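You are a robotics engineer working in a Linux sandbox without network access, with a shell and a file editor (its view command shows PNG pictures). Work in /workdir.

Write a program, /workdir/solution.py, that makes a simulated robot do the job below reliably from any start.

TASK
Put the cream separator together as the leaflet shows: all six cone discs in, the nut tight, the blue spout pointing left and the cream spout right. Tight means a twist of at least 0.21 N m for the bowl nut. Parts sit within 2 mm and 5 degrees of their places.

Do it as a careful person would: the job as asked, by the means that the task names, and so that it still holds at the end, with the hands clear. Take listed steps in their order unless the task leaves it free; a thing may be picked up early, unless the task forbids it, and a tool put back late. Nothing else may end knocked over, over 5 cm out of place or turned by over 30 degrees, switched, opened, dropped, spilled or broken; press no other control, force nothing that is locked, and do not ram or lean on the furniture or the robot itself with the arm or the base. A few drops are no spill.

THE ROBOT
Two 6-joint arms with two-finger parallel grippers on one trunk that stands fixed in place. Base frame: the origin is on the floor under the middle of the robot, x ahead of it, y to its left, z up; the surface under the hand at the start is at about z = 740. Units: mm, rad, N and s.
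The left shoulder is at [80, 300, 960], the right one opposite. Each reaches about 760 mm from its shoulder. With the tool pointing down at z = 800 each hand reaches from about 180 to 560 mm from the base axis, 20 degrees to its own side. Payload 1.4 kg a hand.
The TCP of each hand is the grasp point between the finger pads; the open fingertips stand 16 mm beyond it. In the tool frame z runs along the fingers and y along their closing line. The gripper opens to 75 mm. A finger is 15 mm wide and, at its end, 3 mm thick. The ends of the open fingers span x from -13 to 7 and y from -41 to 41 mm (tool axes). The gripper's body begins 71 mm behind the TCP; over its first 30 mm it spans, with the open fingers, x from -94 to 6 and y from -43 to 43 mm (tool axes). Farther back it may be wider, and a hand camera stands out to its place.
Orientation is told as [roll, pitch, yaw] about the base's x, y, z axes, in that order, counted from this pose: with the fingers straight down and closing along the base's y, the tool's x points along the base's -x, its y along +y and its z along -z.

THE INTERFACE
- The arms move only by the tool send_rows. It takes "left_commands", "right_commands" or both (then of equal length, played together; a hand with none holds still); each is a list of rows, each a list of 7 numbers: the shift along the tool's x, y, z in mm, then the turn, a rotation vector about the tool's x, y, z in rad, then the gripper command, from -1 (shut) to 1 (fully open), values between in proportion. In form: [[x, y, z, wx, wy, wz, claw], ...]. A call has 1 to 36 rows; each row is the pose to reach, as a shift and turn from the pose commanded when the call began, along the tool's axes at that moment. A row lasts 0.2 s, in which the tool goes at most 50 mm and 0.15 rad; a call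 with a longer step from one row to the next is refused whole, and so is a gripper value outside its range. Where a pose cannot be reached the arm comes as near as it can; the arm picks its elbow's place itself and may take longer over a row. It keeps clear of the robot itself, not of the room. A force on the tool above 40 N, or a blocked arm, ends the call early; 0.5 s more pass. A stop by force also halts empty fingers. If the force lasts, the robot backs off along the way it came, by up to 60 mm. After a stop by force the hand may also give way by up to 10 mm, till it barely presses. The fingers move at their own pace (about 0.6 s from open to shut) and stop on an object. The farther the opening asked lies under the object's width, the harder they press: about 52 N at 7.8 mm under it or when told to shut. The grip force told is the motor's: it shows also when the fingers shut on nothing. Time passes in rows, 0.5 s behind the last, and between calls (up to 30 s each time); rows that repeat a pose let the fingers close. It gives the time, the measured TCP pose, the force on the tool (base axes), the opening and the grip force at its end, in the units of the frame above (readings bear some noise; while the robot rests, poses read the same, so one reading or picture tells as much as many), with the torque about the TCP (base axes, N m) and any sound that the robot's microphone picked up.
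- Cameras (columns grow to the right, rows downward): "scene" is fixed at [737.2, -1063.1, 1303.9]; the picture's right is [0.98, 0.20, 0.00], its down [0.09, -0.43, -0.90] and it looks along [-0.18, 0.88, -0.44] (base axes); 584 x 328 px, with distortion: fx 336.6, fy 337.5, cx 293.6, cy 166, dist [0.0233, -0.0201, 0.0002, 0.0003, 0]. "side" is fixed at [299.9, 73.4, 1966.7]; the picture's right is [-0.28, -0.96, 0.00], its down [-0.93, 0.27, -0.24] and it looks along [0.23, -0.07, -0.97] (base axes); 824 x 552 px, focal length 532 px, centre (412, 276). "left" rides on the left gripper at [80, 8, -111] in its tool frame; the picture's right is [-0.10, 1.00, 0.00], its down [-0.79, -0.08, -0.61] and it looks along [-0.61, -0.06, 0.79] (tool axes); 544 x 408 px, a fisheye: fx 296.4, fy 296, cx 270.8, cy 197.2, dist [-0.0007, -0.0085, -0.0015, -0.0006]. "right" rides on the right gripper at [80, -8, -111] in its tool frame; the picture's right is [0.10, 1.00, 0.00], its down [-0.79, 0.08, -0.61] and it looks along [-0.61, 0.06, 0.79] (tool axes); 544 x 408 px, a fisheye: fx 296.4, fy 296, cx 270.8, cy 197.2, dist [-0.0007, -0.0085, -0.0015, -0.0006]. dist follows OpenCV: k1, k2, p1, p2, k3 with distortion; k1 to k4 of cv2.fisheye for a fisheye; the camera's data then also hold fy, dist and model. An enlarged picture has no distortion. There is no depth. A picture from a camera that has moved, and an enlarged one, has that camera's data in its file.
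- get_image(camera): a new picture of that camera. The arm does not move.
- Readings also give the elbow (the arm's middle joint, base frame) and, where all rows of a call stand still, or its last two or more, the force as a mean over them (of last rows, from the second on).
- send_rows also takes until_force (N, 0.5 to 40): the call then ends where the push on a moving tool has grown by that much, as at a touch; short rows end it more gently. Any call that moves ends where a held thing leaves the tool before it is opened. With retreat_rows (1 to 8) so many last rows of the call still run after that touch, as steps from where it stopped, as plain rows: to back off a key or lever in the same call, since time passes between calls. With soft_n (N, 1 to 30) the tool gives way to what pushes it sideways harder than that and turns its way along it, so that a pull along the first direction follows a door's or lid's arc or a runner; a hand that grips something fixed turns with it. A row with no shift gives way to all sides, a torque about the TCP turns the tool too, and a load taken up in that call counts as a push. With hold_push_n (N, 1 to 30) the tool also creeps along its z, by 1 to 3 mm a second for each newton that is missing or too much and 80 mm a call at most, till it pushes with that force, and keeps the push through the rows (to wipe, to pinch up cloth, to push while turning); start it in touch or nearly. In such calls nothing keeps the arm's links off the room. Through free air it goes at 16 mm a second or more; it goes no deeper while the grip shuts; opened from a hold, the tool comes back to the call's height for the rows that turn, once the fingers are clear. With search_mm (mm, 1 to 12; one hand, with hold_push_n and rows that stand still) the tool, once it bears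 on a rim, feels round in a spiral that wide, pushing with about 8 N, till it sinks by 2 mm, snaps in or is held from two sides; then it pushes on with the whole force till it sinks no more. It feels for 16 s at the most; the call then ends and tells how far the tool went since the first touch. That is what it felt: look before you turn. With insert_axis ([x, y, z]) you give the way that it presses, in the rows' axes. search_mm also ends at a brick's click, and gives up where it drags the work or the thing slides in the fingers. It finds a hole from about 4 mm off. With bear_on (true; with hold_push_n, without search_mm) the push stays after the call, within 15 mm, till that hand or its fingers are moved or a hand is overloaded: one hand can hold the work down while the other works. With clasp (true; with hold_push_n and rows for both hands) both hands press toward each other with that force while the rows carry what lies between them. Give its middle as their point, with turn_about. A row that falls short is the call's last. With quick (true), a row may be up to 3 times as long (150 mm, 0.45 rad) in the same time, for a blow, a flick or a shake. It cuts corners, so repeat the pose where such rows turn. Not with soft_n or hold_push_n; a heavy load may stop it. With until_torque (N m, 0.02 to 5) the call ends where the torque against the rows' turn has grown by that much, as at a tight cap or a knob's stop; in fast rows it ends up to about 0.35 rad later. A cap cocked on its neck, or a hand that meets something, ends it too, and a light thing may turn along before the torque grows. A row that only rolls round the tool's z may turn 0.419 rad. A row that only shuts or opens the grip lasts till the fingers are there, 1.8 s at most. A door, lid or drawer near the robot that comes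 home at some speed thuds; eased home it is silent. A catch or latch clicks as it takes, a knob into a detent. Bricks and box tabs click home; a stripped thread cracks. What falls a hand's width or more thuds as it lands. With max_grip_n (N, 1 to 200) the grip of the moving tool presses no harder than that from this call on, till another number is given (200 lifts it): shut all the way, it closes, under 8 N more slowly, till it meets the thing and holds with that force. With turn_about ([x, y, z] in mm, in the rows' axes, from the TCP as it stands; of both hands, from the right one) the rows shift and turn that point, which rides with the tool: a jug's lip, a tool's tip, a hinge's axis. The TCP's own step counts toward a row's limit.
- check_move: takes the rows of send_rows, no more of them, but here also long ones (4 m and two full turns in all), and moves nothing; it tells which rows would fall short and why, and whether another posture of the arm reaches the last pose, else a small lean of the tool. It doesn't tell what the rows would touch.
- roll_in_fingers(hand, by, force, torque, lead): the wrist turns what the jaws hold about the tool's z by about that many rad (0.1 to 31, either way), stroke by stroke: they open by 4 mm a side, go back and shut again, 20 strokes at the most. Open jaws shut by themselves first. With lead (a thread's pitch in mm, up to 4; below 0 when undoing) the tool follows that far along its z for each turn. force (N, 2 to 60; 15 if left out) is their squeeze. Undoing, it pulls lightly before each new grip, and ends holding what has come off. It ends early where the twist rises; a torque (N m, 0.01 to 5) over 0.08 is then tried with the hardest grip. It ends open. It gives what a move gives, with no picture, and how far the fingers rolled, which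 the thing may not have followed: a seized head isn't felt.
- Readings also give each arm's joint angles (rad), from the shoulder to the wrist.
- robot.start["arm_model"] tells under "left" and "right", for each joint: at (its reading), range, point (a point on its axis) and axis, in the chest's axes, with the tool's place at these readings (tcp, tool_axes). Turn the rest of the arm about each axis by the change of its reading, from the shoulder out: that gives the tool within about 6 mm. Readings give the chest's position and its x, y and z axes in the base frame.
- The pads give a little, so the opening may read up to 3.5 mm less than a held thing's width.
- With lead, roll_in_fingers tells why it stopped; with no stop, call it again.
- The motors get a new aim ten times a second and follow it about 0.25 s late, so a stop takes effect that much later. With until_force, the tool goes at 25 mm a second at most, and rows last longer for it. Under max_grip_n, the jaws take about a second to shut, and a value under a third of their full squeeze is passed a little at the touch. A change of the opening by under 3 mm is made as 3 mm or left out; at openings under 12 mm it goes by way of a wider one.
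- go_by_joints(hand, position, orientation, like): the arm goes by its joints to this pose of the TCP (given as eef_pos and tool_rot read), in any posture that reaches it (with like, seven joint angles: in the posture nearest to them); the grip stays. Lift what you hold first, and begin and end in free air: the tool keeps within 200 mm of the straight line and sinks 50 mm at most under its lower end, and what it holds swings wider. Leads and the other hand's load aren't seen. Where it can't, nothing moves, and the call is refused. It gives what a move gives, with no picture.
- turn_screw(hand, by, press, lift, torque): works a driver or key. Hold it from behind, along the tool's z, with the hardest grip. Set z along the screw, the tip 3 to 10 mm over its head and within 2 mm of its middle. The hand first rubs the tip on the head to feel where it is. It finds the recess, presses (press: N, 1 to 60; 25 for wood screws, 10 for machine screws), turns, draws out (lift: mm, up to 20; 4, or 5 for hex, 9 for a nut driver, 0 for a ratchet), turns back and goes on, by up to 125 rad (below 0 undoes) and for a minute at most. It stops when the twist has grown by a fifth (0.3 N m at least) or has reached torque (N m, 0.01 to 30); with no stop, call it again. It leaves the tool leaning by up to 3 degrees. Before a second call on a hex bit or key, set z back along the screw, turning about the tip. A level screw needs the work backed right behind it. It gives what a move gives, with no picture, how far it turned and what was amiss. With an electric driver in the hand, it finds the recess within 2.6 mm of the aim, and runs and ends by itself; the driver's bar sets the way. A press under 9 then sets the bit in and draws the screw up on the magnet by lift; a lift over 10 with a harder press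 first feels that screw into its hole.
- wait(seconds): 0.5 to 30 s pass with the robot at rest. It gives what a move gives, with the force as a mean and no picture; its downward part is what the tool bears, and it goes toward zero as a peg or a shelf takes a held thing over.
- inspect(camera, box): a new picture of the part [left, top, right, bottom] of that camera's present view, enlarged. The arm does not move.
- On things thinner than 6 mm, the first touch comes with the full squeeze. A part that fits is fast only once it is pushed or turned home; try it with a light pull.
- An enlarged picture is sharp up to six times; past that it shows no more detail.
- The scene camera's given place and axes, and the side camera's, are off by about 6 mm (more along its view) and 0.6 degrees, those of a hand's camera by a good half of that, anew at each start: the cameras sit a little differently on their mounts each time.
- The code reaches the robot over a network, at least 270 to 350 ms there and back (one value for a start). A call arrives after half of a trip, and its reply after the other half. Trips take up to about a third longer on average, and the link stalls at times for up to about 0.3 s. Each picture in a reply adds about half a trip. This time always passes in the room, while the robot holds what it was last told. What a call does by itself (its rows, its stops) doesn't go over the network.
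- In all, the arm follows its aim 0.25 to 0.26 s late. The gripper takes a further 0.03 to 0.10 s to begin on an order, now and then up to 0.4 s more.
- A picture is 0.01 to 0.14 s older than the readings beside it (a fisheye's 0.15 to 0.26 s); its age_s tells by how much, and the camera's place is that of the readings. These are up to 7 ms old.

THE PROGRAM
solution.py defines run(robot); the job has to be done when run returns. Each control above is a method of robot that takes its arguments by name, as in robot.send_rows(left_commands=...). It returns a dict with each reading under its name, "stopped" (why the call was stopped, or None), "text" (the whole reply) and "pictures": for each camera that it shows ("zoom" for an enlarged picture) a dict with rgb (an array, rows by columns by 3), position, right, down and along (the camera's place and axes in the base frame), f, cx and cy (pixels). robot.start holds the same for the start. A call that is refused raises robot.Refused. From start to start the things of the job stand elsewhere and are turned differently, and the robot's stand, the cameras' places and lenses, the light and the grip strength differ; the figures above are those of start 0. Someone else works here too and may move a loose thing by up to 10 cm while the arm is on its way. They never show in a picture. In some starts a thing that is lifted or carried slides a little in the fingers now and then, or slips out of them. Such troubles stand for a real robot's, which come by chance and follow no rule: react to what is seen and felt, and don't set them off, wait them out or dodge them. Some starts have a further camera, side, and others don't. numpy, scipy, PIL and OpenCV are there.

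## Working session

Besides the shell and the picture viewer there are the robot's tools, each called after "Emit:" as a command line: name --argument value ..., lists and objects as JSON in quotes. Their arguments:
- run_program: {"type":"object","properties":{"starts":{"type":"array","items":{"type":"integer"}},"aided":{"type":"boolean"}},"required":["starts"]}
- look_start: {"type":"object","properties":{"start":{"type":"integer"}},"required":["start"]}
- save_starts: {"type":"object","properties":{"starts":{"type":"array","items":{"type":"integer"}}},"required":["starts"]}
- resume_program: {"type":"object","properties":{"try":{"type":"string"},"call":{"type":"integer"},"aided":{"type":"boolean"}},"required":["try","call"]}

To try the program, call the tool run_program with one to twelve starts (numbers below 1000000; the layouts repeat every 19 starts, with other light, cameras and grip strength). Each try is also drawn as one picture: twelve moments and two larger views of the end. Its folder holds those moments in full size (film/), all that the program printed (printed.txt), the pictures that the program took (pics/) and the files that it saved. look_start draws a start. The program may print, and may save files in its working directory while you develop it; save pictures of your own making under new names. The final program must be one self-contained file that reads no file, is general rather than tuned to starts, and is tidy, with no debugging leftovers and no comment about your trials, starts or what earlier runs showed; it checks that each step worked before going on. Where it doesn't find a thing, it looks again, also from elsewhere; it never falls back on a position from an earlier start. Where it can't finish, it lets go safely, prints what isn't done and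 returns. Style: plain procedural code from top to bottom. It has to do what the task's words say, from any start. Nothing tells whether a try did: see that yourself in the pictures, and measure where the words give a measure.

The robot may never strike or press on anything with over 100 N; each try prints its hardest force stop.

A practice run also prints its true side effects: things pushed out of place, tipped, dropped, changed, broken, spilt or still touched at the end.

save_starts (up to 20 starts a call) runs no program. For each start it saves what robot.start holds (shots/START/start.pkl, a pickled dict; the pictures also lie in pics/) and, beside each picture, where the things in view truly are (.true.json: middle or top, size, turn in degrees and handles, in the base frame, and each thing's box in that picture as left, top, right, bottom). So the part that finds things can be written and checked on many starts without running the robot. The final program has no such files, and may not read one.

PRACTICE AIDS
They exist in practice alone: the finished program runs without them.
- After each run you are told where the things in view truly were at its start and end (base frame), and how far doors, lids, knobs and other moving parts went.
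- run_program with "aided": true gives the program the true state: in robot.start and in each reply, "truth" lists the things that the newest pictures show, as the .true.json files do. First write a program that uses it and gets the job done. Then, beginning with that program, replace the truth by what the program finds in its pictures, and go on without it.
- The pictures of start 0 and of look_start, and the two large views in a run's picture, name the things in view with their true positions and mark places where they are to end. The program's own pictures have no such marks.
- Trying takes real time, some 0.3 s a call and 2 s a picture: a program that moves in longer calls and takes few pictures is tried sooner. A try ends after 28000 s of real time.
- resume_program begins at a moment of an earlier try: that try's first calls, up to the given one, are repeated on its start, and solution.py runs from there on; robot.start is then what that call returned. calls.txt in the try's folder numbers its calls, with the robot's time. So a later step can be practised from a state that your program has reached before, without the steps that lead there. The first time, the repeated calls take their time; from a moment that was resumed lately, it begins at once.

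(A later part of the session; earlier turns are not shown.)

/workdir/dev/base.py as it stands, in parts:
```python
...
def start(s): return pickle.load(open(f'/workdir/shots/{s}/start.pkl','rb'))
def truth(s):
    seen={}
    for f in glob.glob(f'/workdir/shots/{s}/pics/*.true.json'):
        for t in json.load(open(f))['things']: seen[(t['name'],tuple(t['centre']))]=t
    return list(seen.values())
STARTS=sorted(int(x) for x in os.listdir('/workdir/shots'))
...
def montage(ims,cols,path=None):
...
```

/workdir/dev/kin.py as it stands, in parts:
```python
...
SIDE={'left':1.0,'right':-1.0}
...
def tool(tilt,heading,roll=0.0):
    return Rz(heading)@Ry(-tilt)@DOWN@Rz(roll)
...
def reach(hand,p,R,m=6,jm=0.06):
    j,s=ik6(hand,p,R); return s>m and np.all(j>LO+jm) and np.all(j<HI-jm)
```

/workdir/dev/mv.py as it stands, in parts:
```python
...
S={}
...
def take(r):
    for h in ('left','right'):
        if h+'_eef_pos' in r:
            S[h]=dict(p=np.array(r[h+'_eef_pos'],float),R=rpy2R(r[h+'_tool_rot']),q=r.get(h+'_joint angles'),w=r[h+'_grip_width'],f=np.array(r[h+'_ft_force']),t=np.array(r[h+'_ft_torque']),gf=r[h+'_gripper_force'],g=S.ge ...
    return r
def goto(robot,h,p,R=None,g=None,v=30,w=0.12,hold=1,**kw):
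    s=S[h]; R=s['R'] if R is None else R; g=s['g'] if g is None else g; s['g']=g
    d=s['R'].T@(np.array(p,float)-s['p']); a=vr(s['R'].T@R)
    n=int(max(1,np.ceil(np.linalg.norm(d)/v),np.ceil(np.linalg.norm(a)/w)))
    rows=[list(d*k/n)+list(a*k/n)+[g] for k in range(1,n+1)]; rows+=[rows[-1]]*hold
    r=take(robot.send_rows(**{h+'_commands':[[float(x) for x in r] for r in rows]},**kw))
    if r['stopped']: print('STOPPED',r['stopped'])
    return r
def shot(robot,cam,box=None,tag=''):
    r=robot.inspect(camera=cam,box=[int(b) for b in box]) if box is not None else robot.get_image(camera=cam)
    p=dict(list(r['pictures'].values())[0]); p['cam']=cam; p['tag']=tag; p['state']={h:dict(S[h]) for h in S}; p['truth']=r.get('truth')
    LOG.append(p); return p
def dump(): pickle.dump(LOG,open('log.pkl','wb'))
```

```bash
cd /workdir; cat dev/mv.py dev/mk.sh dev/shape.py dev/match.py
```

```text
import pickle
S={}
LOG=[]
def take(r):
    for h in ('left','right'):
        if h+'_eef_pos' in r:
            S[h]=dict(p=np.array(r[h+'_eef_pos'],float),R=rpy2R(r[h+'_tool_rot']),q=r.get(h+'_joint angles'),w=r[h+'_grip_width'],f=np.array(r[h+'_ft_force']),t=np.array(r[h+'_ft_torque']),gf=r[h+'_gripper_force'],g=S.get(h,{}).get('g',1.0))
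    return r
def goto(robot,h,p,R=None,g=None,v=30,w=0.12,hold=1,**kw):
    s=S[h]; R=s['R'] if R is None else R; g=s['g'] if g is None else g; s['g']=g
    d=s['R'].T@(np.array(p,float)-s['p']); a=vr(s['R'].T@R)
    n=int(max(1,np.ceil(np.linalg.norm(d)/v),np.ceil(np.linalg.norm(a)/w)))
    rows=[list(d*k/n)+list(a*k/n)+[g] for k in range(1,n+1)]; rows+=[rows[-1]]*hold
    r=take(robot.send_rows(**{h+'_commands':[[float(x) for x in r] for r in rows]},**kw))
    if r['stopped']: print('STOPPED',r['stopped'])
    return r
def shot(robot,cam,box=None,tag=''):
    r=robot.inspect(camera=cam,box=[int(b) for b in box]) if box is not None else robot.get_image(camera=cam)
    p=dict(list(r['pictures'].values())[0]); p['cam']=cam; p['tag']=tag; p['state']={h:dict(S[h]) for h in S}; p['truth']=r.get('truth')
    LOG.append(p); return p
def dump(): pickle.dump(LOG,open('log.pkl','wb'))
#!/bin/bash
cd /workdir/dev
( sed -n '/^def camR/,/^def montage/p' base.py | sed '$d' > /tmp/camfn.py; cat kin.py /tmp/camfn.py mv.py "$@" ) > /workdir/solution.py
import sys; sys.path.insert(0,'/workdir/dev')
from base import *; from kin import *
from scipy.optimize import least_squares
def hidden(P,eye,prof):
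    """P (n,3) and eye in the part's frame: which points does the turned profile hide?"""
    d=eye-P; r0,z0=prof[:,0],prof[:,1]; r1,z1=np.roll(r0,-1),np.roll(z0,-1)
    out=np.zeros(len(P),bool); dd=d[:,0]**2+d[:,1]**2; pd=P[:,0]*d[:,0]+P[:,1]*d[:,1]; pp=P[:,0]**2+P[:,1]**2
    with np.errstate(all='ignore'):
        for a0,b0,a1,b1 in zip(r0,z0,r1,z1):
            if a0<=0 and a1<=0: continue
            if abs(b1-b0)<0.05:
                s=(b0-P[:,2])/d[:,2]; rr=pp+2*s*pd+s*s*dd
                out|=(s>0)&(s<1)&(rr>min(a0,a1)**2)&(rr<max(a0,a1)**2)
            else:
                k=(a1-a0)/(b1-b0); u=a0+k*(P[:,2]-b0); v=k*d[:,2]
                A=dd-v*v; B=pd-u*v; root=np.sqrt(B*B-A*(pp-u*u))
                for s in ((-B-root)/A,(-B+root)/A):
                    z=P[:,2]+s*d[:,2]; out|=(s>0)&(s<1)&(z>min(b0,b1))&(z<max(b0,b1))
    return out
def samples(prof,circles,eye,step):
    n=len(prof); seg=np.roll(prof,-1,0)-prof; L=np.linalg.norm(seg,axis=1)+1e-9; N=np.c_[seg[:,1],-seg[:,0]]/L[:,None]
    out=[]
    for i in circles:
        m=max(12,int(2*np.pi*prof[i,0]/step)); a=np.arange(m)*2*np.pi/m; b=N[i]+N[i-1]; b/=np.linalg.norm(b)
        out.append(np.c_[np.full(m,i),np.zeros(m),a,np.zeros(m),np.tile(b,(m,1))])
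    e=np.hypot(eye[0],eye[1]); a0=np.arctan2(eye[1],eye[0])
    for i in range(n):
        if N[i,0]<0.2 or prof[i,0]<=0 or L[i]<2: continue
        c=(N[i]@prof[i]-N[i,1]*eye[2])/(N[i,0]*e)
        if abs(c)>=0.98: continue
        m=max(1,int(L[i]/step)); f=(np.arange(m)+0.5)/m
        for sg in (-1,1): out.append(np.c_[np.full(m,i),f,np.full(m,a0+sg*np.arccos(c)),np.ones(m),np.tile(N[i],(m,1))])
    s=np.vstack(out); P,T=pts(prof,s); off=np.c_[s[:,4]*np.cos(s[:,2]),s[:,4]*np.sin(s[:,2]),s[:,5]]
    return s[~hidden(P+0.1*off,eye,prof)]
def pts(prof,s):
    i=s[:,0].astype(int); seg=np.roll(prof,-1,0)[i]-prof[i]; q=prof[i]+seg*s[:,1:2]; c,n=np.cos(s[:,2]),np.sin(s[:,2])
    P=np.c_[q[:,0]*c,q[:,0]*n,q[:,1]]; seg=seg/(np.linalg.norm(seg,axis=1,keepdims=True)+1e-9)
    T=np.where(s[:,3:4]>0,np.c_[seg[:,0]*c,seg[:,0]*n,seg[:,1]],np.c_[-n,c,0*c]); return P,T
def prep(p,blur=0.8):
    return cv2.GaussianBlur(np.sqrt(p['rgb'].astype(np.float32)+4),(0,0),blur)
def strips(im,uv,nr,half,along=2):
    d=np.arange(-half-1,half+2,dtype=np.float32); t=np.c_[-nr[:,1],nr[:,0]]; acc=0
    for k in range(-along,along+1):
        q=(uv+k*t)[:,None,:]+d[None,:,None]*nr[:,None,:]
        acc=acc+cv2.remap(im,q[...,0].astype(np.float32),q[...,1].astype(np.float32),cv2.INTER_LINEAR,borderMode=cv2.BORDER_REPLICATE)
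    return np.linalg.norm(acc[:,2:]-acc[:,:-2],axis=2)/(2*along+1)
def outline(p,R,t,prof,circ,px=4):
    """R,t: part -> world"""
    eye=(p['position']-t)@R; s=samples(prof,circ,eye,px*np.linalg.norm(eye)/p['f']); P,T=pts(prof,s)
    uv=proj(p,P@R.T+t); tg=proj(p,(P+0.05*T)@R.T+t)-uv; ln=np.linalg.norm(tg,axis=1); nr=np.c_[tg[:,1],-tg[:,0]]/ln[:,None]
    H,W=p['rgb'].shape[:2]; ok=(uv[:,0]>3)&(uv[:,0]<W-4)&(uv[:,1]>3)&(uv[:,1]<H-4)
    return s[ok],uv[ok],nr[ok]
def coarse(p,uv,nr,rng):
    im=prep(p,2.0); gx=cv2.Sobel(im,-1,1,0)/8; gy=cv2.Sobel(im,-1,0,1)/8; H,W=im.shape[:2]
    sc=0; b=np.round(np.arctan2(nr[:,1],nr[:,0])/np.pi*12).astype(int)%12
    for k in range(12):
        if not (b==k).any(): continue
        c,s=np.cos(k*np.pi/12),np.sin(k*np.pi/12)
        g=np.linalg.norm(gx*c+gy*s,axis=2); o=np.linalg.norm(-gx*s+gy*c,axis=2); g=np.maximum(g-1.5*o,0); g=g/(g+0.08)
        T=np.zeros((H,W),np.float32); q=np.round(uv[b==k]).astype(int); np.add.at(T,(q[:,1],q[:,0]),1)
        sc=sc+cv2.matchTemplate(np.pad(g,rng).astype(np.float32),T,cv2.TM_CCORR)
    y,x=np.unravel_index(np.argmax(sc),sc.shape); return np.array([x-rng,y-rng],float)
def edges(im,uv,nr,half):
    g=strips(im,uv,nr,half); d=np.arange(-half,half+1)
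    pk=np.zeros_like(g,bool); pk[:,1:-1]=(g[:,1:-1]>=g[:,:-2])&(g[:,1:-1]>g[:,2:])
    sc=np.where(pk,g/(g+0.3)*np.exp(-0.5*(d/(half*0.6))**2),0); i=np.clip(np.argmax(sc,1),1,2*half-1); n=np.arange(len(g))
    a,b,c=g[n,i-1],g[n,i],g[n,i+1]; off=d[i]+np.clip(0.5*(a-c)/np.minimum(a-2*b+c,-1e-6),-0.5,0.5)
    return off,np.where(sc[n,i]>0,b*b/(b*b+0.2**2),0)
def fitshape(views,make,par,free,circ,halves=(14,10,7,5,4,3,3),X0=None,shift=True):
    """views: list of [pic, t]; make(par)->profile"""
    par=dict(par); poses=[]
    for p,t in views:
        R=np.eye(3); t=np.array(t,float)
        if shift:
            s,uv,nr=outline(p,R,t,np.array(make(par),float),circ); d=coarse(p,uv,nr,90); c=proj(p,t)
            r0,r1=ray(p,c),ray(p,c+d); Q=rv(np.cross(r0,r1)); R=Q@R; t=p['position']+Q@(t-p['position'])
        poses.append((R,t))
    ims=[prep(p) for p,_ in views]; par0=dict(par)
    for it,half in enumerate(halves):
        prof=np.array(make(par),float); obs=[]
        for (p,_),im,(R,t) in zip(views,ims,poses):
            s,uv,nr=outline(p,R,t,prof,circ); off,w=edges(im,uv,nr,half); obs.append((s,uv+nr*off[:,None],nr,np.sqrt(w)))
        def un(x):
            q=dict(par); q.update({k:par[k]+x[i] for i,k in enumerate(free)}); o=len(free)
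            return q,[(R@rv([x[o+5*i]*0.01,x[o+5*i+1]*0.01,0]),t+x[o+5*i+2:o+5*i+5]) for i,(R,t) in enumerate(poses)]
        def res(x):
            q,ps=un(x); pr=np.array(make(q),float); out=[]
            for (p,_),(R,t),(s,m,nr,w) in zip(views,ps,obs):
                out.append(((proj(p,pts(pr,s)[0]@R.T+t)-m)*nr).sum(1)*w)
            return np.concatenate(out+[[(q[k]-par0[k])*0.1 for k in free],x[len(free):]*0.05])
        r=least_squares(res,np.zeros(len(free)+5*len(views)),loss='cauchy',f_scale=half/5,max_nfev=15)
        par,poses=un(r.x)
    return par,poses,np.median(np.abs(r.fun))
def draw(p,R,t,prof,circ,im=None,col=(0,255,0)):
    im=(255*(p['rgb']/255.)**0.7).astype(np.uint8) if im is None else im
    s,uv,nr=outline(p,R,t,np.array(prof,float),circ,px=6)
    for u in uv: cv2.circle(im,(int(round(u[0]*8)),int(round(u[1]*8))),6,col,-1,cv2.LINE_AA,3)
    return im
from shape import *
BINS=12
def edge_maps(p):
    if 'thin' in p: return
    im=cv2.GaussianBlur(np.sqrt(p['rgb'].astype(np.float32)+4),(0,0),0.9); p['soft']=im
    gx=cv2.Sobel(im,-1,1,0)/8; gy=cv2.Sobel(im,-1,0,1)/8
    xx,xy,yy=[cv2.GaussianBlur(a.sum(2),(0,0),0.8) for a in (gx*gx,gx*gy,gy*gy)]
    mag=np.hypot(xx-yy,2*xy)**0.5; ang=0.5*np.arctan2(2*xy,xx-yy)
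    p['noise']=float(np.percentile(np.sqrt(xx+yy),35))
    H,W=mag.shape; X,Y=np.meshgrid(np.arange(W,dtype=np.float32),np.arange(H,dtype=np.float32)); c,s=np.cos(ang),np.sin(ang)
    at=lambda k:cv2.remap(mag,X+k*c,Y+k*s,cv2.INTER_LINEAR,borderMode=cv2.BORDER_REPLICATE)
    top=(mag>=at(1))&(mag>=at(-1)); sharp=mag-0.7*np.minimum(at(3),at(-3))
    e=top*sharp**2/(sharp**2+(2.0*p['noise']+0.03)**2)/np.maximum(np.abs(c),np.abs(s))
    b=ang*BINS/np.pi
    p['thin']=[(e*np.clip(1.5-np.abs((b-k+BINS/2)%BINS-BINS/2),0,1)).astype(np.float32) for k in range(BINS)]; p['level']={}
def level(p,s):
    if s not in p['level']:
        k=max(1,int(s//2)); H,W=p['thin'][0].shape; out=[]
        for e in p['thin']:
            if k>1: e=cv2.resize(e[:H//k*k,:W//k*k],None,fx=1/k,fy=1/k,interpolation=cv2.INTER_AREA)
            a=cv2.GaussianBlur(e,(0,0),s/k)*s*2.5; a=np.minimum(a,1.0); n=int(8*s/k)|1
            out.append(np.pad(a-0.7*cv2.blur(a,(n,n)),1))
        p['level'][s]=(k,np.array(out))
    return p['level'][s]
def score(p,s,uv,b,w):
    k,M=level(p,s); _,H,W=M.shape
    x=np.clip((uv[...,0]+0.5)/k+1,0,W-1).astype(np.int32); y=np.clip((uv[...,1]+0.5)/k+1,0,H-1).astype(np.int32)
    return M.ravel()[(b*H+y)*W+x]@w
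def jac(p,X,c):
    uv=proj(p,X); D=np.stack([proj(p,X+e*0.1)-uv for e in np.eye(3)],-1)/0.1
    return uv,np.concatenate([D,np.cross((X-c)[:,None,:],D)],-1)
def search(p,X,nr,w,c,L,keep=4):
    """L: 6xk square root of the prior of (shift, turn about c)"""
    edge_maps(p); uv,J=jac(p,X,c); J=J@L; w=w/w.sum()
    Jn=np.einsum('ni,nik->nk',nr,J); ev,V=np.linalg.eigh((Jn*w[:,None]).T@Jn); sd=np.sqrt(np.maximum(ev,1e-9))
    J=(J@V).astype(np.float32); uv=uv.astype(np.float32); b=np.round(np.arctan2(nr[:,1],nr[:,0])*BINS/np.pi).astype(np.int32)%BINS
    Jf=J.reshape(-1,len(sd)).T; w=w.astype(np.float32)
    def val(Z,s): return score(p,s,uv+(Z.astype(np.float32)@Jf).reshape(len(Z),-1,2),b,w)-0.004*(Z*Z).sum(1)
    s=1
    while s<16 and np.prod(np.maximum(1,5*sd/s))>6000: s*=2
    ax=[(np.arange(n)-(n-1)/2)*5.4/n for n in np.maximum(1,np.round(5.2*sd/s)).astype(int)]
    Z=np.stack(np.meshgrid(*ax),-1).reshape(-1,len(sd)); Z=Z[(Z*Z).sum(1)<12]; v=val(Z,s); rng=np.random.default_rng(0)
    def best(Z,v,n,gap):
        o=np.argsort(-v)[:600]; Z,v=Z[o],v[o]; live=np.ones(len(Z),bool); k=[]
        while live.any() and len(k)<n:
            i=np.argmax(live); k.append(i); live&=np.linalg.norm((Z-Z[i])*sd,axis=1)>gap
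        return Z[k],v[k]
    n=24
    while True:
        Z,v=best(Z,v,n,1.5*s); s2=max(1,s//2); v=val(Z,s2)
        for f in (0.6,0.4,0.25):
            C=Z[:,None]+rng.normal(size=(len(Z),50,len(sd)))*np.minimum(f*s/sd,f*1.3); cv=val(C.reshape(-1,len(sd)),s2).reshape(len(Z),-1)
            i=cv.argmax(1); k=np.arange(len(Z)); up=cv[k,i]>v; Z[up]=C[k,i][up]; v=np.maximum(v,cv[k,i])
        if s==1: break
        s=s2; n=max(8,n*2//3)
    Z,v=best(Z,v,keep,1.5); return Z@V.T@L.T,v
def weights(prof,s,eye,crease):
    i=s[:,0].astype(int); seg=np.roll(prof,-1,0)-prof; P,_=pts(prof,s); d=eye-P; rad=d[:,0]*np.cos(s[:,2])+d[:,1]*np.sin(s[:,2])
    f=lambda g:(g[:,1]*rad-g[:,0]*d[:,2])>0
    return np.where((s[:,3]==0)&f(seg[i])&f(seg[i-1]),crease,1.0)
def lock(p,R,t,prof,circ,crease=0.6,sp=6,sa=0.04):
    for rnd in range(2):
        s,uv,nr=outline(p,R,t,prof,circ,px=5); X=pts(prof,s)[0]@R.T+t; c=X.mean(0); w=weights(prof,s,(p['position']-t)@R,crease)
        a=c-p['position']; K=np.array([[0,a[2],-a[1]],[-a[2],0,a[0]],[a[1],-a[0],0]])
        hand=p.get('cam') in('left','right'); d=np.linalg.norm(a)
        L=np.block([[np.eye(3)*sp,K*(sa if hand else 0.008)],[np.zeros((3,3)),np.eye(3)*(sa if hand else 0.008)]])
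        if rnd: L=np.diag([1.5]*3+[0.025 if hand else 0.008]*3); L[:3,:3]+=np.outer(a,a)/d/d*d*0.015
        x,v=search(p,X,nr,w,c,L); Q=rv(x[0,3:]); R=Q@R; t=c+Q@(t-c)+x[0,:3]
    return R,t,v
def fitshape2(views,make,par,free,circ,halves,crease=0.6,poses=None):
    par=dict(par); par0=dict(par)
    if poses is None:
        poses=[lock(p,np.eye(3),np.array(t,float),np.array(make(par),float),circ,crease)[:2] for p,t in views]
    ims=[prep(p) for p,_ in views]
    for it,half in enumerate(halves):
        prof=np.array(make(par),float); obs=[]
        for (p,_),im,(R,t) in zip(views,ims,poses):
            s,uv,nr=outline(p,R,t,prof,circ); off,w=edges(im,uv,nr,half); w=w*weights(prof,s,(p['position']-t)@R,crease); obs.append((s,uv+nr*off[:,None],nr,np.sqrt(w)))
        def un(x):
            q=dict(par); q.update({k:par[k]+x[i] for i,k in enumerate(free)}); o=len(free)
            return q,[(R@rv([x[o+5*i]*0.01,x[o+5*i+1]*0.01,0]),t+x[o+5*i+2:o+5*i+5]) for i,(R,t) in enumerate(poses)]
        def res(x):
            q,ps=un(x); pr=np.array(make(q),float); out=[]
            for (p,_),(R,t),(s,m,nr,w) in zip(views,ps,obs):
                out.append(((proj(p,pts(pr,s)[0]@R.T+t)-m)*nr).sum(1)*w)
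            return np.concatenate(out+[[(q[k]-par0[k])*0.1 for k in free],x[len(free):]*0.05])
        r=least_squares(res,np.zeros(len(free)+5*len(views)),loss='cauchy',f_scale=half/5,max_nfev=15)
        par,poses=un(r.x)
    return par,poses,np.median(np.abs(r.fun))
```

View /workdir/start0/pics/000_side.png

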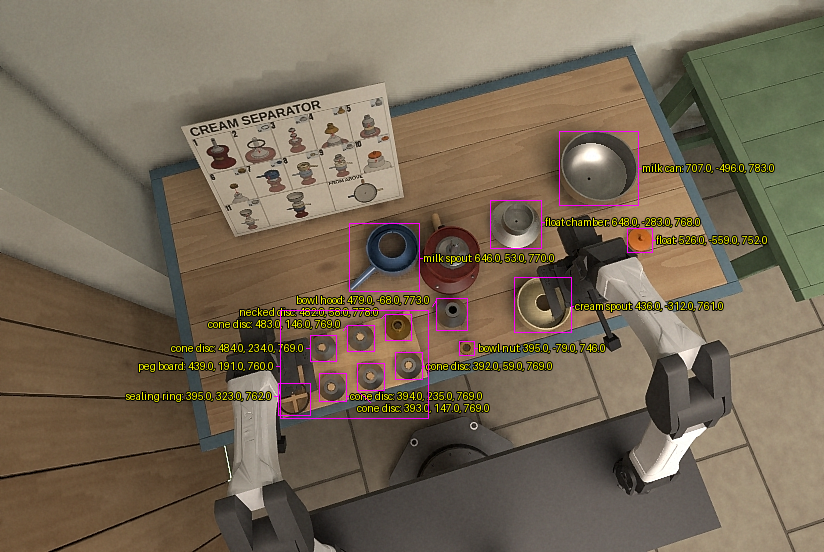

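```bash
cd /workdir; cat dev/meas1.py dev/meas2.py dev/meas3.py dev/t2.py; python -c "
import sys; sys.path.insert(0,'dev')
from base import *
for t in truth(0): print(t)
"; ls tmp | head -50; ls runs/009_start0 runs/009_start0/pics
```

```text
from shape import *
L9=pickle.load(open('/workdir/runs/009_start0/log.pkl','rb')); L8=pickle.load(open('/workdir/runs/008_start0/log.pkl','rb'))
Z=lambda n:loadpic(f'/workdir/runs/002_start0/pics/{n:03d}_zoom.png')
class O:
    def __init__(s,d): s.__dict__=d
def M(f): return lambda d:f(O(d))
J={
'disc':(M(lambda p:[(28,0),(30,0),(30,p.e),(p.rt,p.h),(p.rh,p.h),(p.rh,15)]),dict(e=1.5,rt=16,h=18,rh=9.7),[1,2,3,4],[(L8[24],[394,235,760]),(L8[26],[394,235,760]),(Z(13),[394,235,760]),(Z(14),[392,59,760]),(L9[29],[485,322,760])]),
'neck':(M(lambda p:[(28,0),(30,0),(30,p.e),(p.rt,p.h),(p.rn,p.h),(p.rn,p.H),(p.rh,p.H),(p.rh,15)]),dict(e=1.5,rt=16,h=18,rh=9.7,rn=12.5,H=36),[1,2,3,4,5,6],[(L9[23],[482,58,760]),(L9[25],[482,58,760]),(Z(14),[482,58,760])]),
'ring':(M(lambda p:[(p.ri,0),(36,0),(36,p.h),(p.ri,p.h)]),dict(ri=31.5,h=4),[0,1,2,3],[(L9[29],[395,323,760]),(L9[31],[395,323,760]),(L8[28],[395,323,760]),(L8[30],[395,323,760])]),
'hood':(M(lambda p:[(33,0),(35,0),(35,p.a),(p.rn,p.b),(p.rn,p.H),(p.rh,p.H),(p.rh,55)]),dict(a=31,b=54,rn=16,H=67,rh=9.5),[1,2,3,4,5],[(L9[15],[479,-68,740]),(L9[17],[479,-68,740]),(Z(14),[479,-68,740]),(Z(17),[479,-68,740])]),
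'nut':(M(lambda p:[(p.rh,0),(p.r,0),(p.r,12),(p.rh,12)]),dict(r=14.7,rh=9),[0,1,2,3],[(L9[11],[395,-79,740]),(L9[13],[395,-79,740]),(Z(14),[395,-79,740])]),
'float':(M(lambda p:[(0,0),(29,p.z0),(29,p.a),(p.rk,p.b),(p.rk,p.H),(0,p.H)]),dict(z0=0,a=8,b=10,rk=6,H=25),[1,2,3,4],[(L9[1],[526,-559,740]),(Z(16),[526,-559,740]),(Z(19),[526,-559,740])]),
'chamber':(M(lambda p:[(0,0),(p.rs,0),(p.rs,p.s),(61.5,p.s),(61.5,p.a),(p.rc,p.b),(p.rc,56),(p.ri,56),(p.ri,p.fl),(0,p.fl)]),dict(rs=57,s=5,a=8,rc=35,b=25,ri=32,fl=26),[1,3,4,5,6,7,8],[(L9[5],[648,-283,740]),(Z(10),[648,-283,740]),(Z(19),[648,-283,740])]),
'can':(M(lambda p:[(0,0),(p.rf,0),(p.rf,p.f),(p.rw,p.w),(88,86),(p.ri,86),(p.rj,p.j),(25,12),(0,12)]),dict(rf=30,f=10,rw=84,w=40,ri=85,rj=81,j=42),[1,2,3,4,5,6],[(L9[3],[707,-496,740]),(Z(11),[707,-496,740]),(Z(19),[707,-496,740])]),
'cream':(M(lambda p:[(50,0),(p.rs,0),(p.rs,p.s),(61.5,p.s),(61.5,p.H),(p.ri,p.H),(p.ri,p.fl),(p.rb,p.fl),(p.rt,p.T),(p.rh,p.T)]),dict(rs=57,s=5,H=42,ri=58.5,fl=8,rb=50,rt=19,T=42,rh=17),[1,3,4,5,6,7,8,9],[(L9[7],[440,-275,740]),(L9[9],[440,-275,740]),(Z(15),[440,-275,740]),(Z(18),[440,-275,740])]),
'milk':(M(lambda p:[(50,0),(p.rs,0),(p.rs,p.s),(61.5,p.s),(61.5,p.H),(p.ri,p.H),(p.ri,p.fl),(p.rb,p.fl),(p.rt,60),(p.rh,60)]),dict(rs=57,s=5,H=40,ri=58.5,fl=8,rb=50,rt=32,rh=30),[1,3,4,5,6,7,8,9],[(L9[27],[663,20,740]),(Z(9),[663,20,740])]),
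'base':(M(lambda p:[(0,0),(p.rf,0),(p.rf,p.zf),(p.r1,p.z1),(p.r2,p.z2),(p.r3,p.z3),(p.R,p.z3),(p.R,p.zt),(p.Ri,p.zt),(p.Ri,p.zi),(p.rb,p.zi),(p.rb,p.zb),(p.rc,p.zb),(p.rc,p.zc),(p.rd,p.zd),(9,p.zd),(p.rs,p.zd),(p.rs,p.zs),(p.rp,p.zp),(0,p.zp)]),dict(rf=70,zf=8,r1=50,z1=16,r2=42,z2=35,r3=42,z3=86,R=61.5,zt=98,Ri=58.5,zi=92,rb=37,zb=102,rc=31,zc=104,rd=16,zd=121,rs=9,zs=178,rp=7.5,zp=180),[1,6,7,8,11,13,14,16,18],[(L9[19],[597,-104,740]),(L9[21],[597,-104,740]),(Z(8),[597,-104,740]),(Z(17),[597,-104,740])]),
}
if __name__=='__main__':
    ims=[]
    for n in sys.argv[1:]:
        make,par,circ,views=J[n]
        q,poses,r=fitshape(views,make,par,[k for k in par if not(n=='base' and k in('R','zt'))],circ)
        print(n,{k:round(float(v),2) for k,v in q.items()},round(r,2))
        for (p,t0),(R,t) in zip(views,poses):
            print('    ',t.round(1),np.degrees(R[:2,2]).round(1))
            im=draw(p,R,t,make(q),circ); uv=outline(p,R,t,np.array(make(q),float),circ)[1]; c=(uv.min(0)+uv.max(0))/2; h=(uv.max(0)-uv.min(0)).max()/2+15
            im=cv2.warpAffine(im,np.array([[200/h,0,200-c[0]*200/h],[0,200/h,200-c[1]*200/h]]),(400,400))
            ims.append(im[::-1,::-1] if 'cam' in p else im)
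    montage(ims,4,'/workdir/tmp/a.png')
from match import *
from meas1 import J
import time
ims=[]
OV=eval(open('over.txt').read())
for n in sys.argv[1:]:
    make,par,circ,views=J[n]; par=dict(par); par.update(OV.get(n,{}))
    q,poses,r=fitshape2(views,make,par,[k for k in par if not(n=='base' and k in('R','zt'))],circ,(8,6,4,3,3) if n not in('ring',) else (4,3,3),0.05 if n=='ring' else 0.6)
    print(repr(n),':',{k:round(float(v),2) for k,v in q.items()},', #',round(r,2))
    for (p,t0),(R,t) in zip(views,poses):
        print('    ',t.round(1),np.degrees(R[:2,2]).round(1),end='')
        im=draw(p,R,t,make(q),circ); uv=outline(p,R,t,np.array(make(q),float),circ)[1]; c=(uv.min(0)+uv.max(0))/2; h=(uv.max(0)-uv.min(0)).max()/2+15
        im=cv2.warpAffine(im,np.array([[160/h,0,160-c[0]*160/h],[0,160/h,160-c[1]*160/h]]),(320,320))
        ims.append(im[::-1,::-1] if 'cam' in p else im)
    print()
montage(ims,5,'/workdir/tmp/a.png')
from match import *
from meas1 import *
mk=M(lambda p:[(0,0),(p.rf,p.z0),(p.rf,p.zf),(p.r1,p.z1),(p.r2,p.z2),(p.r4,p.z4),(p.r3,p.z3),(p.R,p.z3),(p.R,p.zt),(p.Ri,p.zt),(p.Ri,p.zi),(p.rb,p.zi),(p.rb,p.za),(p.rb,p.zb),(p.rc,p.zb),(p.rc,p.zc),(p.rd,p.zd),(p.rs,p.zd),(p.rs,p.zs),(p.rp,p.zp),(0,p.zp)])
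par=dict(z0=0,rf=71,zf=7,r1=50,z1=14,r2=43,z2=30,r4=41,z4=60,r3=42,z3=92,R=61.5,zt=104,Ri=58.5,zi=98,za=104,rb=37,zb=106,rc=31,zc=108.6,rd=16,zd=126,rs=9,zs=184,rp=7.4,zp=187)
circ=[1,7,8,9,12,13,14,15,16,17,19]
B=[597,-104,740]
views=[(L9[19],B),(L9[21],B),(Z(8),B),(Z(17),B),(L8[18],B),(L8[20],B),(L8[22],B)]
views=views[:6]
q,poses,r=fitshape2(views,mk,par,[k for k in par if k not in('R','zt','zi')],circ,(8,6,4,3,3))
print({k:round(float(v),2) for k,v in q.items()},r)
for R,t in poses: print(t.round(1),np.degrees(R[:2,2]).round(1))
pickle.dump((q,poses),open('/tmp/basefit.pkl','wb'))
def rectify(p,R,t,x0,x1,z0,z1,k,az=None,grid=10):
    eye=(p['position']-t)@R; a=np.arctan2(eye[1],eye[0])+np.pi/2 if az is None else az
    xs=np.arange(x0,x1,1/k); zs=np.arange(z1,z0,-1/k); X,Zz=np.meshgrid(xs,zs)
    uv=proj(p,np.stack([X*np.cos(a),X*np.sin(a),Zz],-1)@R.T+t).astype(np.float32)
    im=cv2.remap((255*(p['rgb']/255.)**0.6).astype(np.uint8),uv[...,0],uv[...,1],cv2.INTER_CUBIC)
    for x in range(int(np.ceil(x0/grid))*grid,x1,grid):
        for z in range(int(np.ceil(z0/grid))*grid,z1,grid): cv2.circle(im,(int((x-x0)*k),int((z1-z)*k)),1,(0,255,0),-1)
        cv2.putText(im,str(x),(int((x-x0)*k)-8,10),0,0.3,(0,255,255))
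    for z in range(int(np.ceil(z0/grid))*grid,z1,grid): cv2.putText(im,str(z),(0,int((z1-z)*k)+3),0,0.3,(0,255,255))
    return im
if __name__=='__main__':
    ims=[draw(views[i][0],*poses[i],mk(q),circ)[::-1,::-1] for i in (0,5)]
    ims+=[rectify(views[3][0],*poses[3],-80,150,-10,130,3,az=0),rectify(views[0][0],*poses[0],-90,90,-20,110,4)]
    montage(ims,2,'/workdir/tmp/a.png')
D=np.radians
MOUNT={}
def look(robot,h,X,dist,dep,hd,size,tag,full=True):
    X=np.array(X,float); th=D(90-dep-20.7); R=tool(th,hd)
    d=np.array([np.cos(hd)*np.cos(D(dep)),np.sin(hd)*np.cos(D(dep)),-np.sin(D(dep))])
    p=X-d*dist-R@MOUNT[h][0]
    if not reach(h,p,R): print('unreachable',tag,p); return
    z=max(p[2],S[h]['p'][2],960)
    if S[h]['p'][2]<z-5: goto(robot,h,[*S[h]['p'][:2],z],v=45,hold=0)
    goto(robot,h,[p[0],p[1],z],R,v=45,hold=0)
    goto(robot,h,p,R,hold=2)
    q=shot(robot,h,tag=tag); c=proj(q,X); r=size/dist*296+22
    shot(robot,h,[max(0,c[0]-r),max(0,c[1]-r),min(544,c[0]+r),c[1]+r],tag)
def run(robot):
    take(robot.start)
    for h in SIDE:
        p=robot.start['pictures'][h]; MOUNT[h]=(S[h]['R'].T@(p['position']-S[h]['p']),S[h]['R'].T@camR(p)); print(h,MOUNT[h])
    T={t['name']:t for t in robot.start['truth']}
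    def hd(h,X): return np.arctan2(X[1]-300*SIDE[h],X[0]-60)
    for n,h,size,dist,off in (('float','right',32,230,0),('milk can','right',95,380,0),('float chamber','right',65,300,-8),('cream spout','right',100,290,0),('bowl nut','right',18,210,0),('bowl hood','right',45,250,0),('necked disc','left',35,240,0),('milk spout','left',105,330,0),('sealing ring','left',40,220,0)):
        X=np.array(T[n]['centre'])
        if n=='milk spout': X=X+[17,-33,0]
        for dep in (20,60):
            look(robot,h,X,dist,dep,hd(h,X)+D(off),size,n)
        if n=='bowl hood':
            for dep,a in ((10,0),(30,-10),(55,0)):
                X=np.array([597,-104,830]); look(robot,h,X,330,dep,hd(h,X)+D(a),95,'base')
            goto(robot,'right',[400,-300,1000],tool(D(20),0))
    dump()
{'name': 'sealing ring', 'centre': [395.0, 323.0, 762.0], 'size': [72.0, 72.0, 4.0], 'yaw': -91.0, 'tilt': 0, 'foot_top_z': [760.0, 764.0], 'box': [246, 44, 340, 130]}
{'name': 'cone disc', 'centre': [394.0, 235.0, 769.0], 'size': [60.0, 60.0, 18.0], 'yaw': -91.0, 'tilt': 0, 'foot_top_z': [760.0, 778.0], 'box': [151, 68, 224, 138]}
{'name': 'cone disc', 'centre': [393.0, 147.0, 769.0], 'size': [60.0, 60.0, 18.0], 'yaw': -91.0, 'tilt': 0, 'foot_top_z': [760.0, 778.0], 'box': [74, 91, 136, 156]}
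{'name': 'cone disc', 'centre': [392.0, 59.0, 769.0], 'size': [60.0, 60.0, 18.0], 'yaw': -91.0, 'tilt': 0, 'foot_top_z': [760.0, 778.0], 'box': [22, 115, 70, 171]}
{'name': 'cone disc', 'centre': [485.0, 322.0, 769.0], 'size': [60.0, 60.0, 18.0], 'yaw': -91.0, 'tilt': 0, 'foot_top_z': [760.0, 778.0], 'box': [272, 149, 335, 201]}
{'name': 'cone disc', 'centre': [484.0, 234.0, 769.0], 'size': [60.0, 60.0, 18.0], 'yaw': -91.0, 'tilt': 0, 'foot_top_z': [760.0, 778.0], 'box': [192, 162, 245, 212]}
{'name': 'cone disc', 'centre': [483.0, 146.0, 769.0], 'size': [60.0, 60.0, 18.0], 'yaw': -91.0, 'tilt': 0, 'foot_top_z': [760.0, 778.0], 'box': [114, 174, 163, 221]}
{'name': 'necked disc', 'centre': [482.0, 58.0, 778.0], 'size': [60.0, 60.0, 36.0], 'yaw': -91.0, 'tilt': 0, 'foot_top_z': [760.0, 796.0], 'box': [59, 187, 103, 238]}
{'name': 'bowl hood', 'centre': [479.0, -68.0, 773.0], 'size': [70.0, 70.0, 67.0], 'yaw': -83.0, 'tilt': 0, 'foot_top_z': [740.0, 807.0], 'box': [-2, 187, 49, 253]}
{'name': 'milk spout', 'centre': [646.0, 53.0, 770.0], 'size': [197.0, 123.0, 60.0], 'yaw': 117.0, 'tilt': 0, 'foot_top_z': [740.0, 800.0]}
{'name': 'cream spout', 'centre': [436.0, -312.0, 761.0], 'size': [197.0, 123.0, 42.0], 'yaw': -96.0, 'tilt': 0, 'foot_top_z': [740.0, 782.0], 'box': [-58, 176, -14, 246]}
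{'name': 'float chamber', 'centre': [648.0, -283.0, 768.0], 'size': [123.0, 123.0, 56.0], 'yaw': 103.0, 'tilt': 0, 'foot_top_z': [740.0, 796.0], 'box': [-6, 256, 31, 305]}
{'name': 'float', 'centre': [526.0, -559.0, 752.0], 'size': [58.0, 58.0, 25.0], 'yaw': -35.0, 'tilt': 0, 'foot_top_z': [740.0, 765.0], 'box': [-57, 233, -45, 253]}
{'name': 'milk can', 'centre': [707.0, -496.0, 783.0], 'size': [176.0, 176.0, 86.0], 'yaw': -154.0, 'tilt': 0, 'foot_top_z': [740.0, 826.0], 'box': [-44, 268, 19, 336]}
{'name': 'bowl nut', 'centre': [395.0, -79.0, 746.0], 'size': [30.0, 30.0, 12.0], 'yaw': -22.0, 'tilt': 0, 'foot_top_z': [740.0, 752.0], 'box': [-15, 151, 5, 177]}
{'name': 'peg board', 'centre': [439.0, 191.0, 760.0], 'size': [336.0, 160.0, 41.0], 'yaw': -91.0, 'tilt': 0, 'foot_top_z': [740.0, 781.0], 'box': [16, 38, 337, 222]}
a.png
b.png
c.png
d.png
m_left.png
m_right.png
m_scene.png
m_side.png
runs/009_start0:
calls.txt
film
film.png
log.pkl
pics
printed.txt
solution.py

runs/009_start0/pics:
000_left.json
000_left.png
000_right.json
000_right.png
000_scene.json
000_scene.png
000_side.json
000_side.png
005_right.json
005_right.png
006_zoom.json
006_zoom.png
011_right.json
011_right.png
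012_zoom.json
012_zoom.png
017_right.json
017_right.png
018_zoom.json
018_zoom.png
023_right.json
023_right.png
024_zoom.json
024_zoom.png
029_right.json
029_right.png
030_zoom.json
030_zoom.png
035_right.json
035_right.png
036_zoom.json
036_zoom.png
041_right.json
041_right.png
042_zoom.json
042_zoom.png
047_right.json
047_right.png
048_zoom.json
048_zoom.png
053_right.json
053_right.png
054_zoom.json
054_zoom.png
059_right.json
059_right.png
060_zoom.json
060_zoom.png
065_right.json
065_right.png
066_zoom.json
066_zoom.png
072_left.json
072_left.png
073_zoom.json
073_zoom.png
078_left.json
078_left.png
079_zoom.json
079_zoom.png
084_left.json
084_left.png
085_zoom.json
085_zoom.png
090_left.json
090_left.png
091_zoom.json
091_zoom.png
096_left.json
096_left.png
097_zoom.json
097_zoom.png
```

```bash
cd /workdir; cat > dev/t3.py <<'E'
D=np.radians
def run(robot):
    take(robot.start)
    rng=np.random.default_rng(5)
    T={t['name']:t for t in robot.start['truth']}
    B=np.array([600,-100,830.])
    for h in ('left','right'):
        s=SIDE[h]
        goto(robot,h,[400,300*s,1050],tool(D(20),0),v=45)
        shot(robot,h,tag='arm')
        n=0
        while n<22:
            X=np.array([rng.uniform(420,620),rng.uniform(-120,250) if h=='left' else rng.uniform(-420,-20),780])
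            dep=rng.uniform(8,60); hd=np.arctan2(X[1]-300*s,X[0]-60)+D(rng.uniform(-35,35))
            R=tool(D(90-dep-20.7),hd,D(rng.uniform(-25,25))*(n%3==0))
            d=np.array([np.cos(hd)*np.cos(D(dep+10)),np.sin(hd)*np.cos(D(dep+10)),-np.sin(D(dep+10))])
            p=X-d*rng.uniform(250,400)-R@[80,8*s,-111]
            if p[2]<850 or np.linalg.norm((p-B)[:2])<150 and p[2]<970 or not reach(h,p,R,jm=0.15) or p[0]<250 or p[1]*s<-120: continue
            z=max(p[2],S[h]['p'][2],960)
            goto(robot,h,[*((p+S[h]['p'])/2)[:2],z],v=45,hold=0)
            goto(robot,h,p,R,v=45,hold=2)
            shot(robot,h,tag='arm'); n+=1
            if n%7==0:
                for d in ([0,12,0],[0,-12,0],[0,0,12],[0,0,-12]):
                    goto(robot,h,S[h]['p']+d,hold=2); shot(robot,h,tag='arm')
        goto(robot,h,[400,300*s,1150],tool(D(115),0),v=45)
        for g in (1,0.6,0.2,-0.2,-0.6,-1):
            goto(robot,h,S[h]['p'],g=g,hold=4)
            shot(robot,h,tag='finger')
            if g in (1,-0.2): shot(robot,h,[150,110,390,350],tag='fingerz')
        goto(robot,h,[350,400*s,1050],tool(D(20),D(30)*s),g=1,v=45)
    dump()
E
dev/mk.sh t3.py; python - <<'E'
import sys; sys.path.insert(0,'/workdir/dev')
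from base import *
print(sorted(set(t['foot_top_z'][0] for s in STARTS for t in truth(s) if t['name']=='milk can')))
E
```

```text
[740.0]
```

Emit:
run_program --starts '[0,4,9]' --aided true

```text
start 0: the program ran to its end; ended at 282 s after 216 calls; force stops 0; side effects: none; picture: runs/010_start0/film.png
truly, at the start (base frame, mm): sealing ring middle [395.0, 323.0, 762.0], turned -91.0 degrees; cone disc middle [394.0, 235.0, 769.0], turned -91.0 degrees; cone disc middle [393.0, 147.0, 769.0], turned -91.0 degrees; cone disc middle [392.0, 59.0, 769.0], turned -91.0 degrees; cone disc middle [485.0, 322.0, 769.0], turned -91.0 degrees; cone disc middle [484.0, 234.0, 769.0], turned -91.0 degrees; cone disc middle [483.0, 146.0, 769.0], turned -91.0 degrees; necked disc middle [482.0, 58.0, 778.0], turned -91.0 degrees; bowl hood middle [479.0, -68.0, 773.0], turned -83.0 degrees; milk spout middle [646.0, 53.0, 770.0], turned 117.0 degrees; cream spout middle [436.0, -312.0, 761.0], turned -96.0 degrees; float chamber middle [648.0, -283.0, 768.0], turned 103.0 degrees; float middle [526.0, -559.0, 752.0], turned -35.0 degrees; milk can middle [707.0, -496.0, 783.0], turned -154.0 degrees; bowl nut middle [395.0, -79.0, 746.0], turned -22.0 degrees; peg board middle [439.0, 191.0, 760.0], turned -91.0 degrees
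truly, at the end (base frame, mm): sealing ring middle [395.0, 323.0, 762.0], turned -91.0 degrees; cone disc middle [394.0, 235.0, 769.0], turned -91.0 degrees; cone disc middle [393.0, 147.0, 769.0], turned -91.0 degrees; cone disc middle [392.0, 59.0, 769.0], turned -91.0 degrees; cone disc middle [485.0, 322.0, 769.0], turned -91.0 degrees; cone disc middle [484.0, 234.0, 769.0], turned -91.0 degrees; cone disc middle [483.0, 146.0, 769.0], turned -91.0 degrees; necked disc middle [482.0, 58.0, 778.0], turned -91.0 degrees; bowl hood middle [479.0, -68.0, 773.0], turned -83.0 degrees; milk spout middle [646.0, 53.0, 770.0], turned 117.0 degrees; cream spout middle [436.0, -312.0, 761.0], turned -96.0 degrees; float chamber middle [648.0, -283.0, 768.0], turned 103.0 degrees; float middle [526.0, -559.0, 752.0], turned -35.0 degrees; milk can middle [707.0, -496.0, 783.0], turned -154.0 degrees; bowl nut middle [395.0, -79.0, 746.0], turned -22.0 degrees; peg board middle [439.0, 191.0, 760.0], turned -91.0 degrees
truly, parts that move: separator crank turns from 0 (shut) to 360 (open) degrees: -0 at the start, -0 to -0 on the way, -0 at the end

start 4: the program ran to its end; ended at 283 s after 216 calls; force stops 0; side effects: none; picture: runs/010_start4/film.png
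truly, at the start (base frame, mm): sealing ring middle [437.0, 328.0, 762.0], turned -97.0 degrees; cone disc middle [426.0, 241.0, 769.0], turned -97.0 degrees; cone disc middle [416.0, 154.0, 769.0], turned -97.0 degrees; cone disc middle [405.0, 66.0, 769.0], turned -97.0 degrees; cone disc middle [526.0, 318.0, 769.0], turned -97.0 degrees; cone disc middle [515.0, 230.0, 769.0], turned -97.0 degrees; cone disc middle [505.0, 143.0, 769.0], turned -97.0 degrees; necked disc middle [494.0, 56.0, 778.0], turned -97.0 degrees; bowl hood middle [491.0, -130.0, 773.0], turned -84.0 degrees; milk spout middle [659.0, 141.0, 770.0], turned -84.0 degrees; cream spout middle [426.0, -286.0, 761.0], turned -89.0 degrees; float chamber middle [696.0, -210.0, 768.0], turned -132.0 degrees; float middle [504.0, -440.0, 752.0], turned 87.0 degrees; milk can middle [799.0, -486.0, 783.0], turned 53.0 degrees; bowl nut middle [457.0, -43.0, 746.0], turned 161.0 degrees; peg board middle [465.0, 192.0, 760.0], turned -97.0 degrees
truly, at the end (base frame, mm): sealing ring middle [437.0, 328.0, 762.0], turned -97.0 degrees; cone disc middle [426.0, 241.0, 769.0], turned -97.0 degrees; cone disc middle [416.0, 154.0, 769.0], turned -97.0 degrees; cone disc middle [405.0, 66.0, 769.0], turned -97.0 degrees; cone disc middle [526.0, 318.0, 769.0], turned -97.0 degrees; cone disc middle [515.0, 230.0, 769.0], turned -97.0 degrees; cone disc middle [505.0, 143.0, 769.0], turned -97.0 degrees; necked disc middle [494.0, 56.0, 778.0], turned -97.0 degrees; bowl hood middle [491.0, -130.0, 773.0], turned -84.0 degrees; milk spout middle [659.0, 141.0, 770.0], turned -84.0 degrees; cream spout middle [426.0, -286.0, 761.0], turned -89.0 degrees; float chamber middle [696.0, -210.0, 768.0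], turned -132.0 degrees; float middle [504.0, -440.0, 752.0], turned 87.0 degrees; milk can middle [799.0, -486.0, 783.0], turned 53.0 degrees; bowl nut middle [457.0, -43.0, 746.0], turned 161.0 degrees; peg board middle [465.0, 192.0, 760.0], turned -97.0 degrees
truly, parts that move: separator crank turns from 0 (shut) to 360 (open) degrees: -0 at the start, -0 to -0 on the way, -0 at the end

start 9: the program ran to its end; ended at 280 s after 216 calls; force stops 0; side effects: none; picture: runs/010_start9/film.png
truly, at the start (base frame, mm): sealing ring middle [404.0, 325.0, 762.0], turned -92.0 degrees; cone disc middle [402.0, 238.0, 769.0], turned -92.0 degrees; cone disc middle [399.0, 150.0, 769.0], turned -92.0 degrees; cone disc middle [397.0, 62.0, 769.0], turned -92.0 degrees; cone disc middle [494.0, 323.0, 769.0], turned -92.0 degrees; cone disc middle [492.0, 235.0, 769.0], turned -92.0 degrees; cone disc middle [489.0, 147.0, 769.0], turned -92.0 degrees; necked disc middle [487.0, 59.0, 778.0], turned -92.0 degrees; bowl hood middle [598.0, 24.0, 773.0], turned -72.0 degrees; milk spout middle [646.0, 247.0, 770.0], turned 72.0 degrees; cream spout middle [481.0, -276.0, 761.0], turned 14.0 degrees; float chamber middle [772.0, -156.0, 768.0], turned -9.0 degrees; float middle [420.0, -548.0, 752.0], turned -175.0 degrees; milk can middle [616.0, -484.0, 783.0], turned -86.0 degrees; bowl nut middle [450.0, -63.0, 746.0], turned -160.0 degrees; peg board middle [445.0, 192.0, 760.0], turned -92.0 degrees
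truly, at the end (base frame, mm): sealing ring middle [404.0, 325.0, 762.0], turned -92.0 degrees; cone disc middle [402.0, 238.0, 769.0], turned -92.0 degrees; cone disc middle [399.0, 150.0, 769.0], turned -92.0 degrees; cone disc middle [397.0, 62.0, 769.0], turned -92.0 degrees; cone disc middle [494.0, 323.0, 769.0], turned -92.0 degrees; cone disc middle [492.0, 235.0, 769.0], turned -92.0 degrees; cone disc middle [489.0, 147.0, 769.0], turned -92.0 degrees; necked disc middle [487.0, 59.0, 778.0], turned -92.0 degrees; bowl hood middle [598.0, 24.0, 773.0], turned -72.0 degrees; milk spout middle [646.0, 247.0, 770.0], turned 72.0 degrees; cream spout middle [481.0, -276.0, 761.0], turned 14.0 degrees; float chamber middle [772.0, -156.0, 768.0], turned -9.0 degrees; float middle [420.0, -548.0, 752.0], turned -175.0 degrees; milk can middle [616.0, -484.0, 783.0], turned -86.0 degrees; bowl nut middle [450.0, -63.0, 746.0], turned -160.0 degrees; peg board middle [445.0, 192.0, 760.0], turned -92.0 degrees
truly, parts that move: separator crank turns from 0 (shut) to 360 (open) degrees: -0 at the start, -0 to -0 on the way, -0 at the end
```

```bash
cd /workdir/dev; python - <<'E'
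from base import *
L=pickle.load(open('/workdir/runs/010_start4/log.pkl','rb'))
F=[p for p in L if p['tag']=='finger']; Z=[p for p in L if p['tag']=='fingerz']
print([(p['cam'],p['state'][p['cam']]['w']) for p in F])
g=lambda p:(255*(p['rgb']/255.)**0.6).astype(np.uint8)
montage([g(F[6]),g(F[9]),g(F[11]),g(Z[2]),g(Z[3]),g(F[0])],3,'/workdir/tmp/a.png')
E
```

```text
[('left', 74.9), ('left', 60.1), ('left', 44.9), ('left', 30.0), ('left', 14.8), ('left', 0.0), ('right', 74.9), ('right', 60.1), ('right', 44.9), ('right', 30.0), ('right', 14.8), ('right', 0.0)]
```

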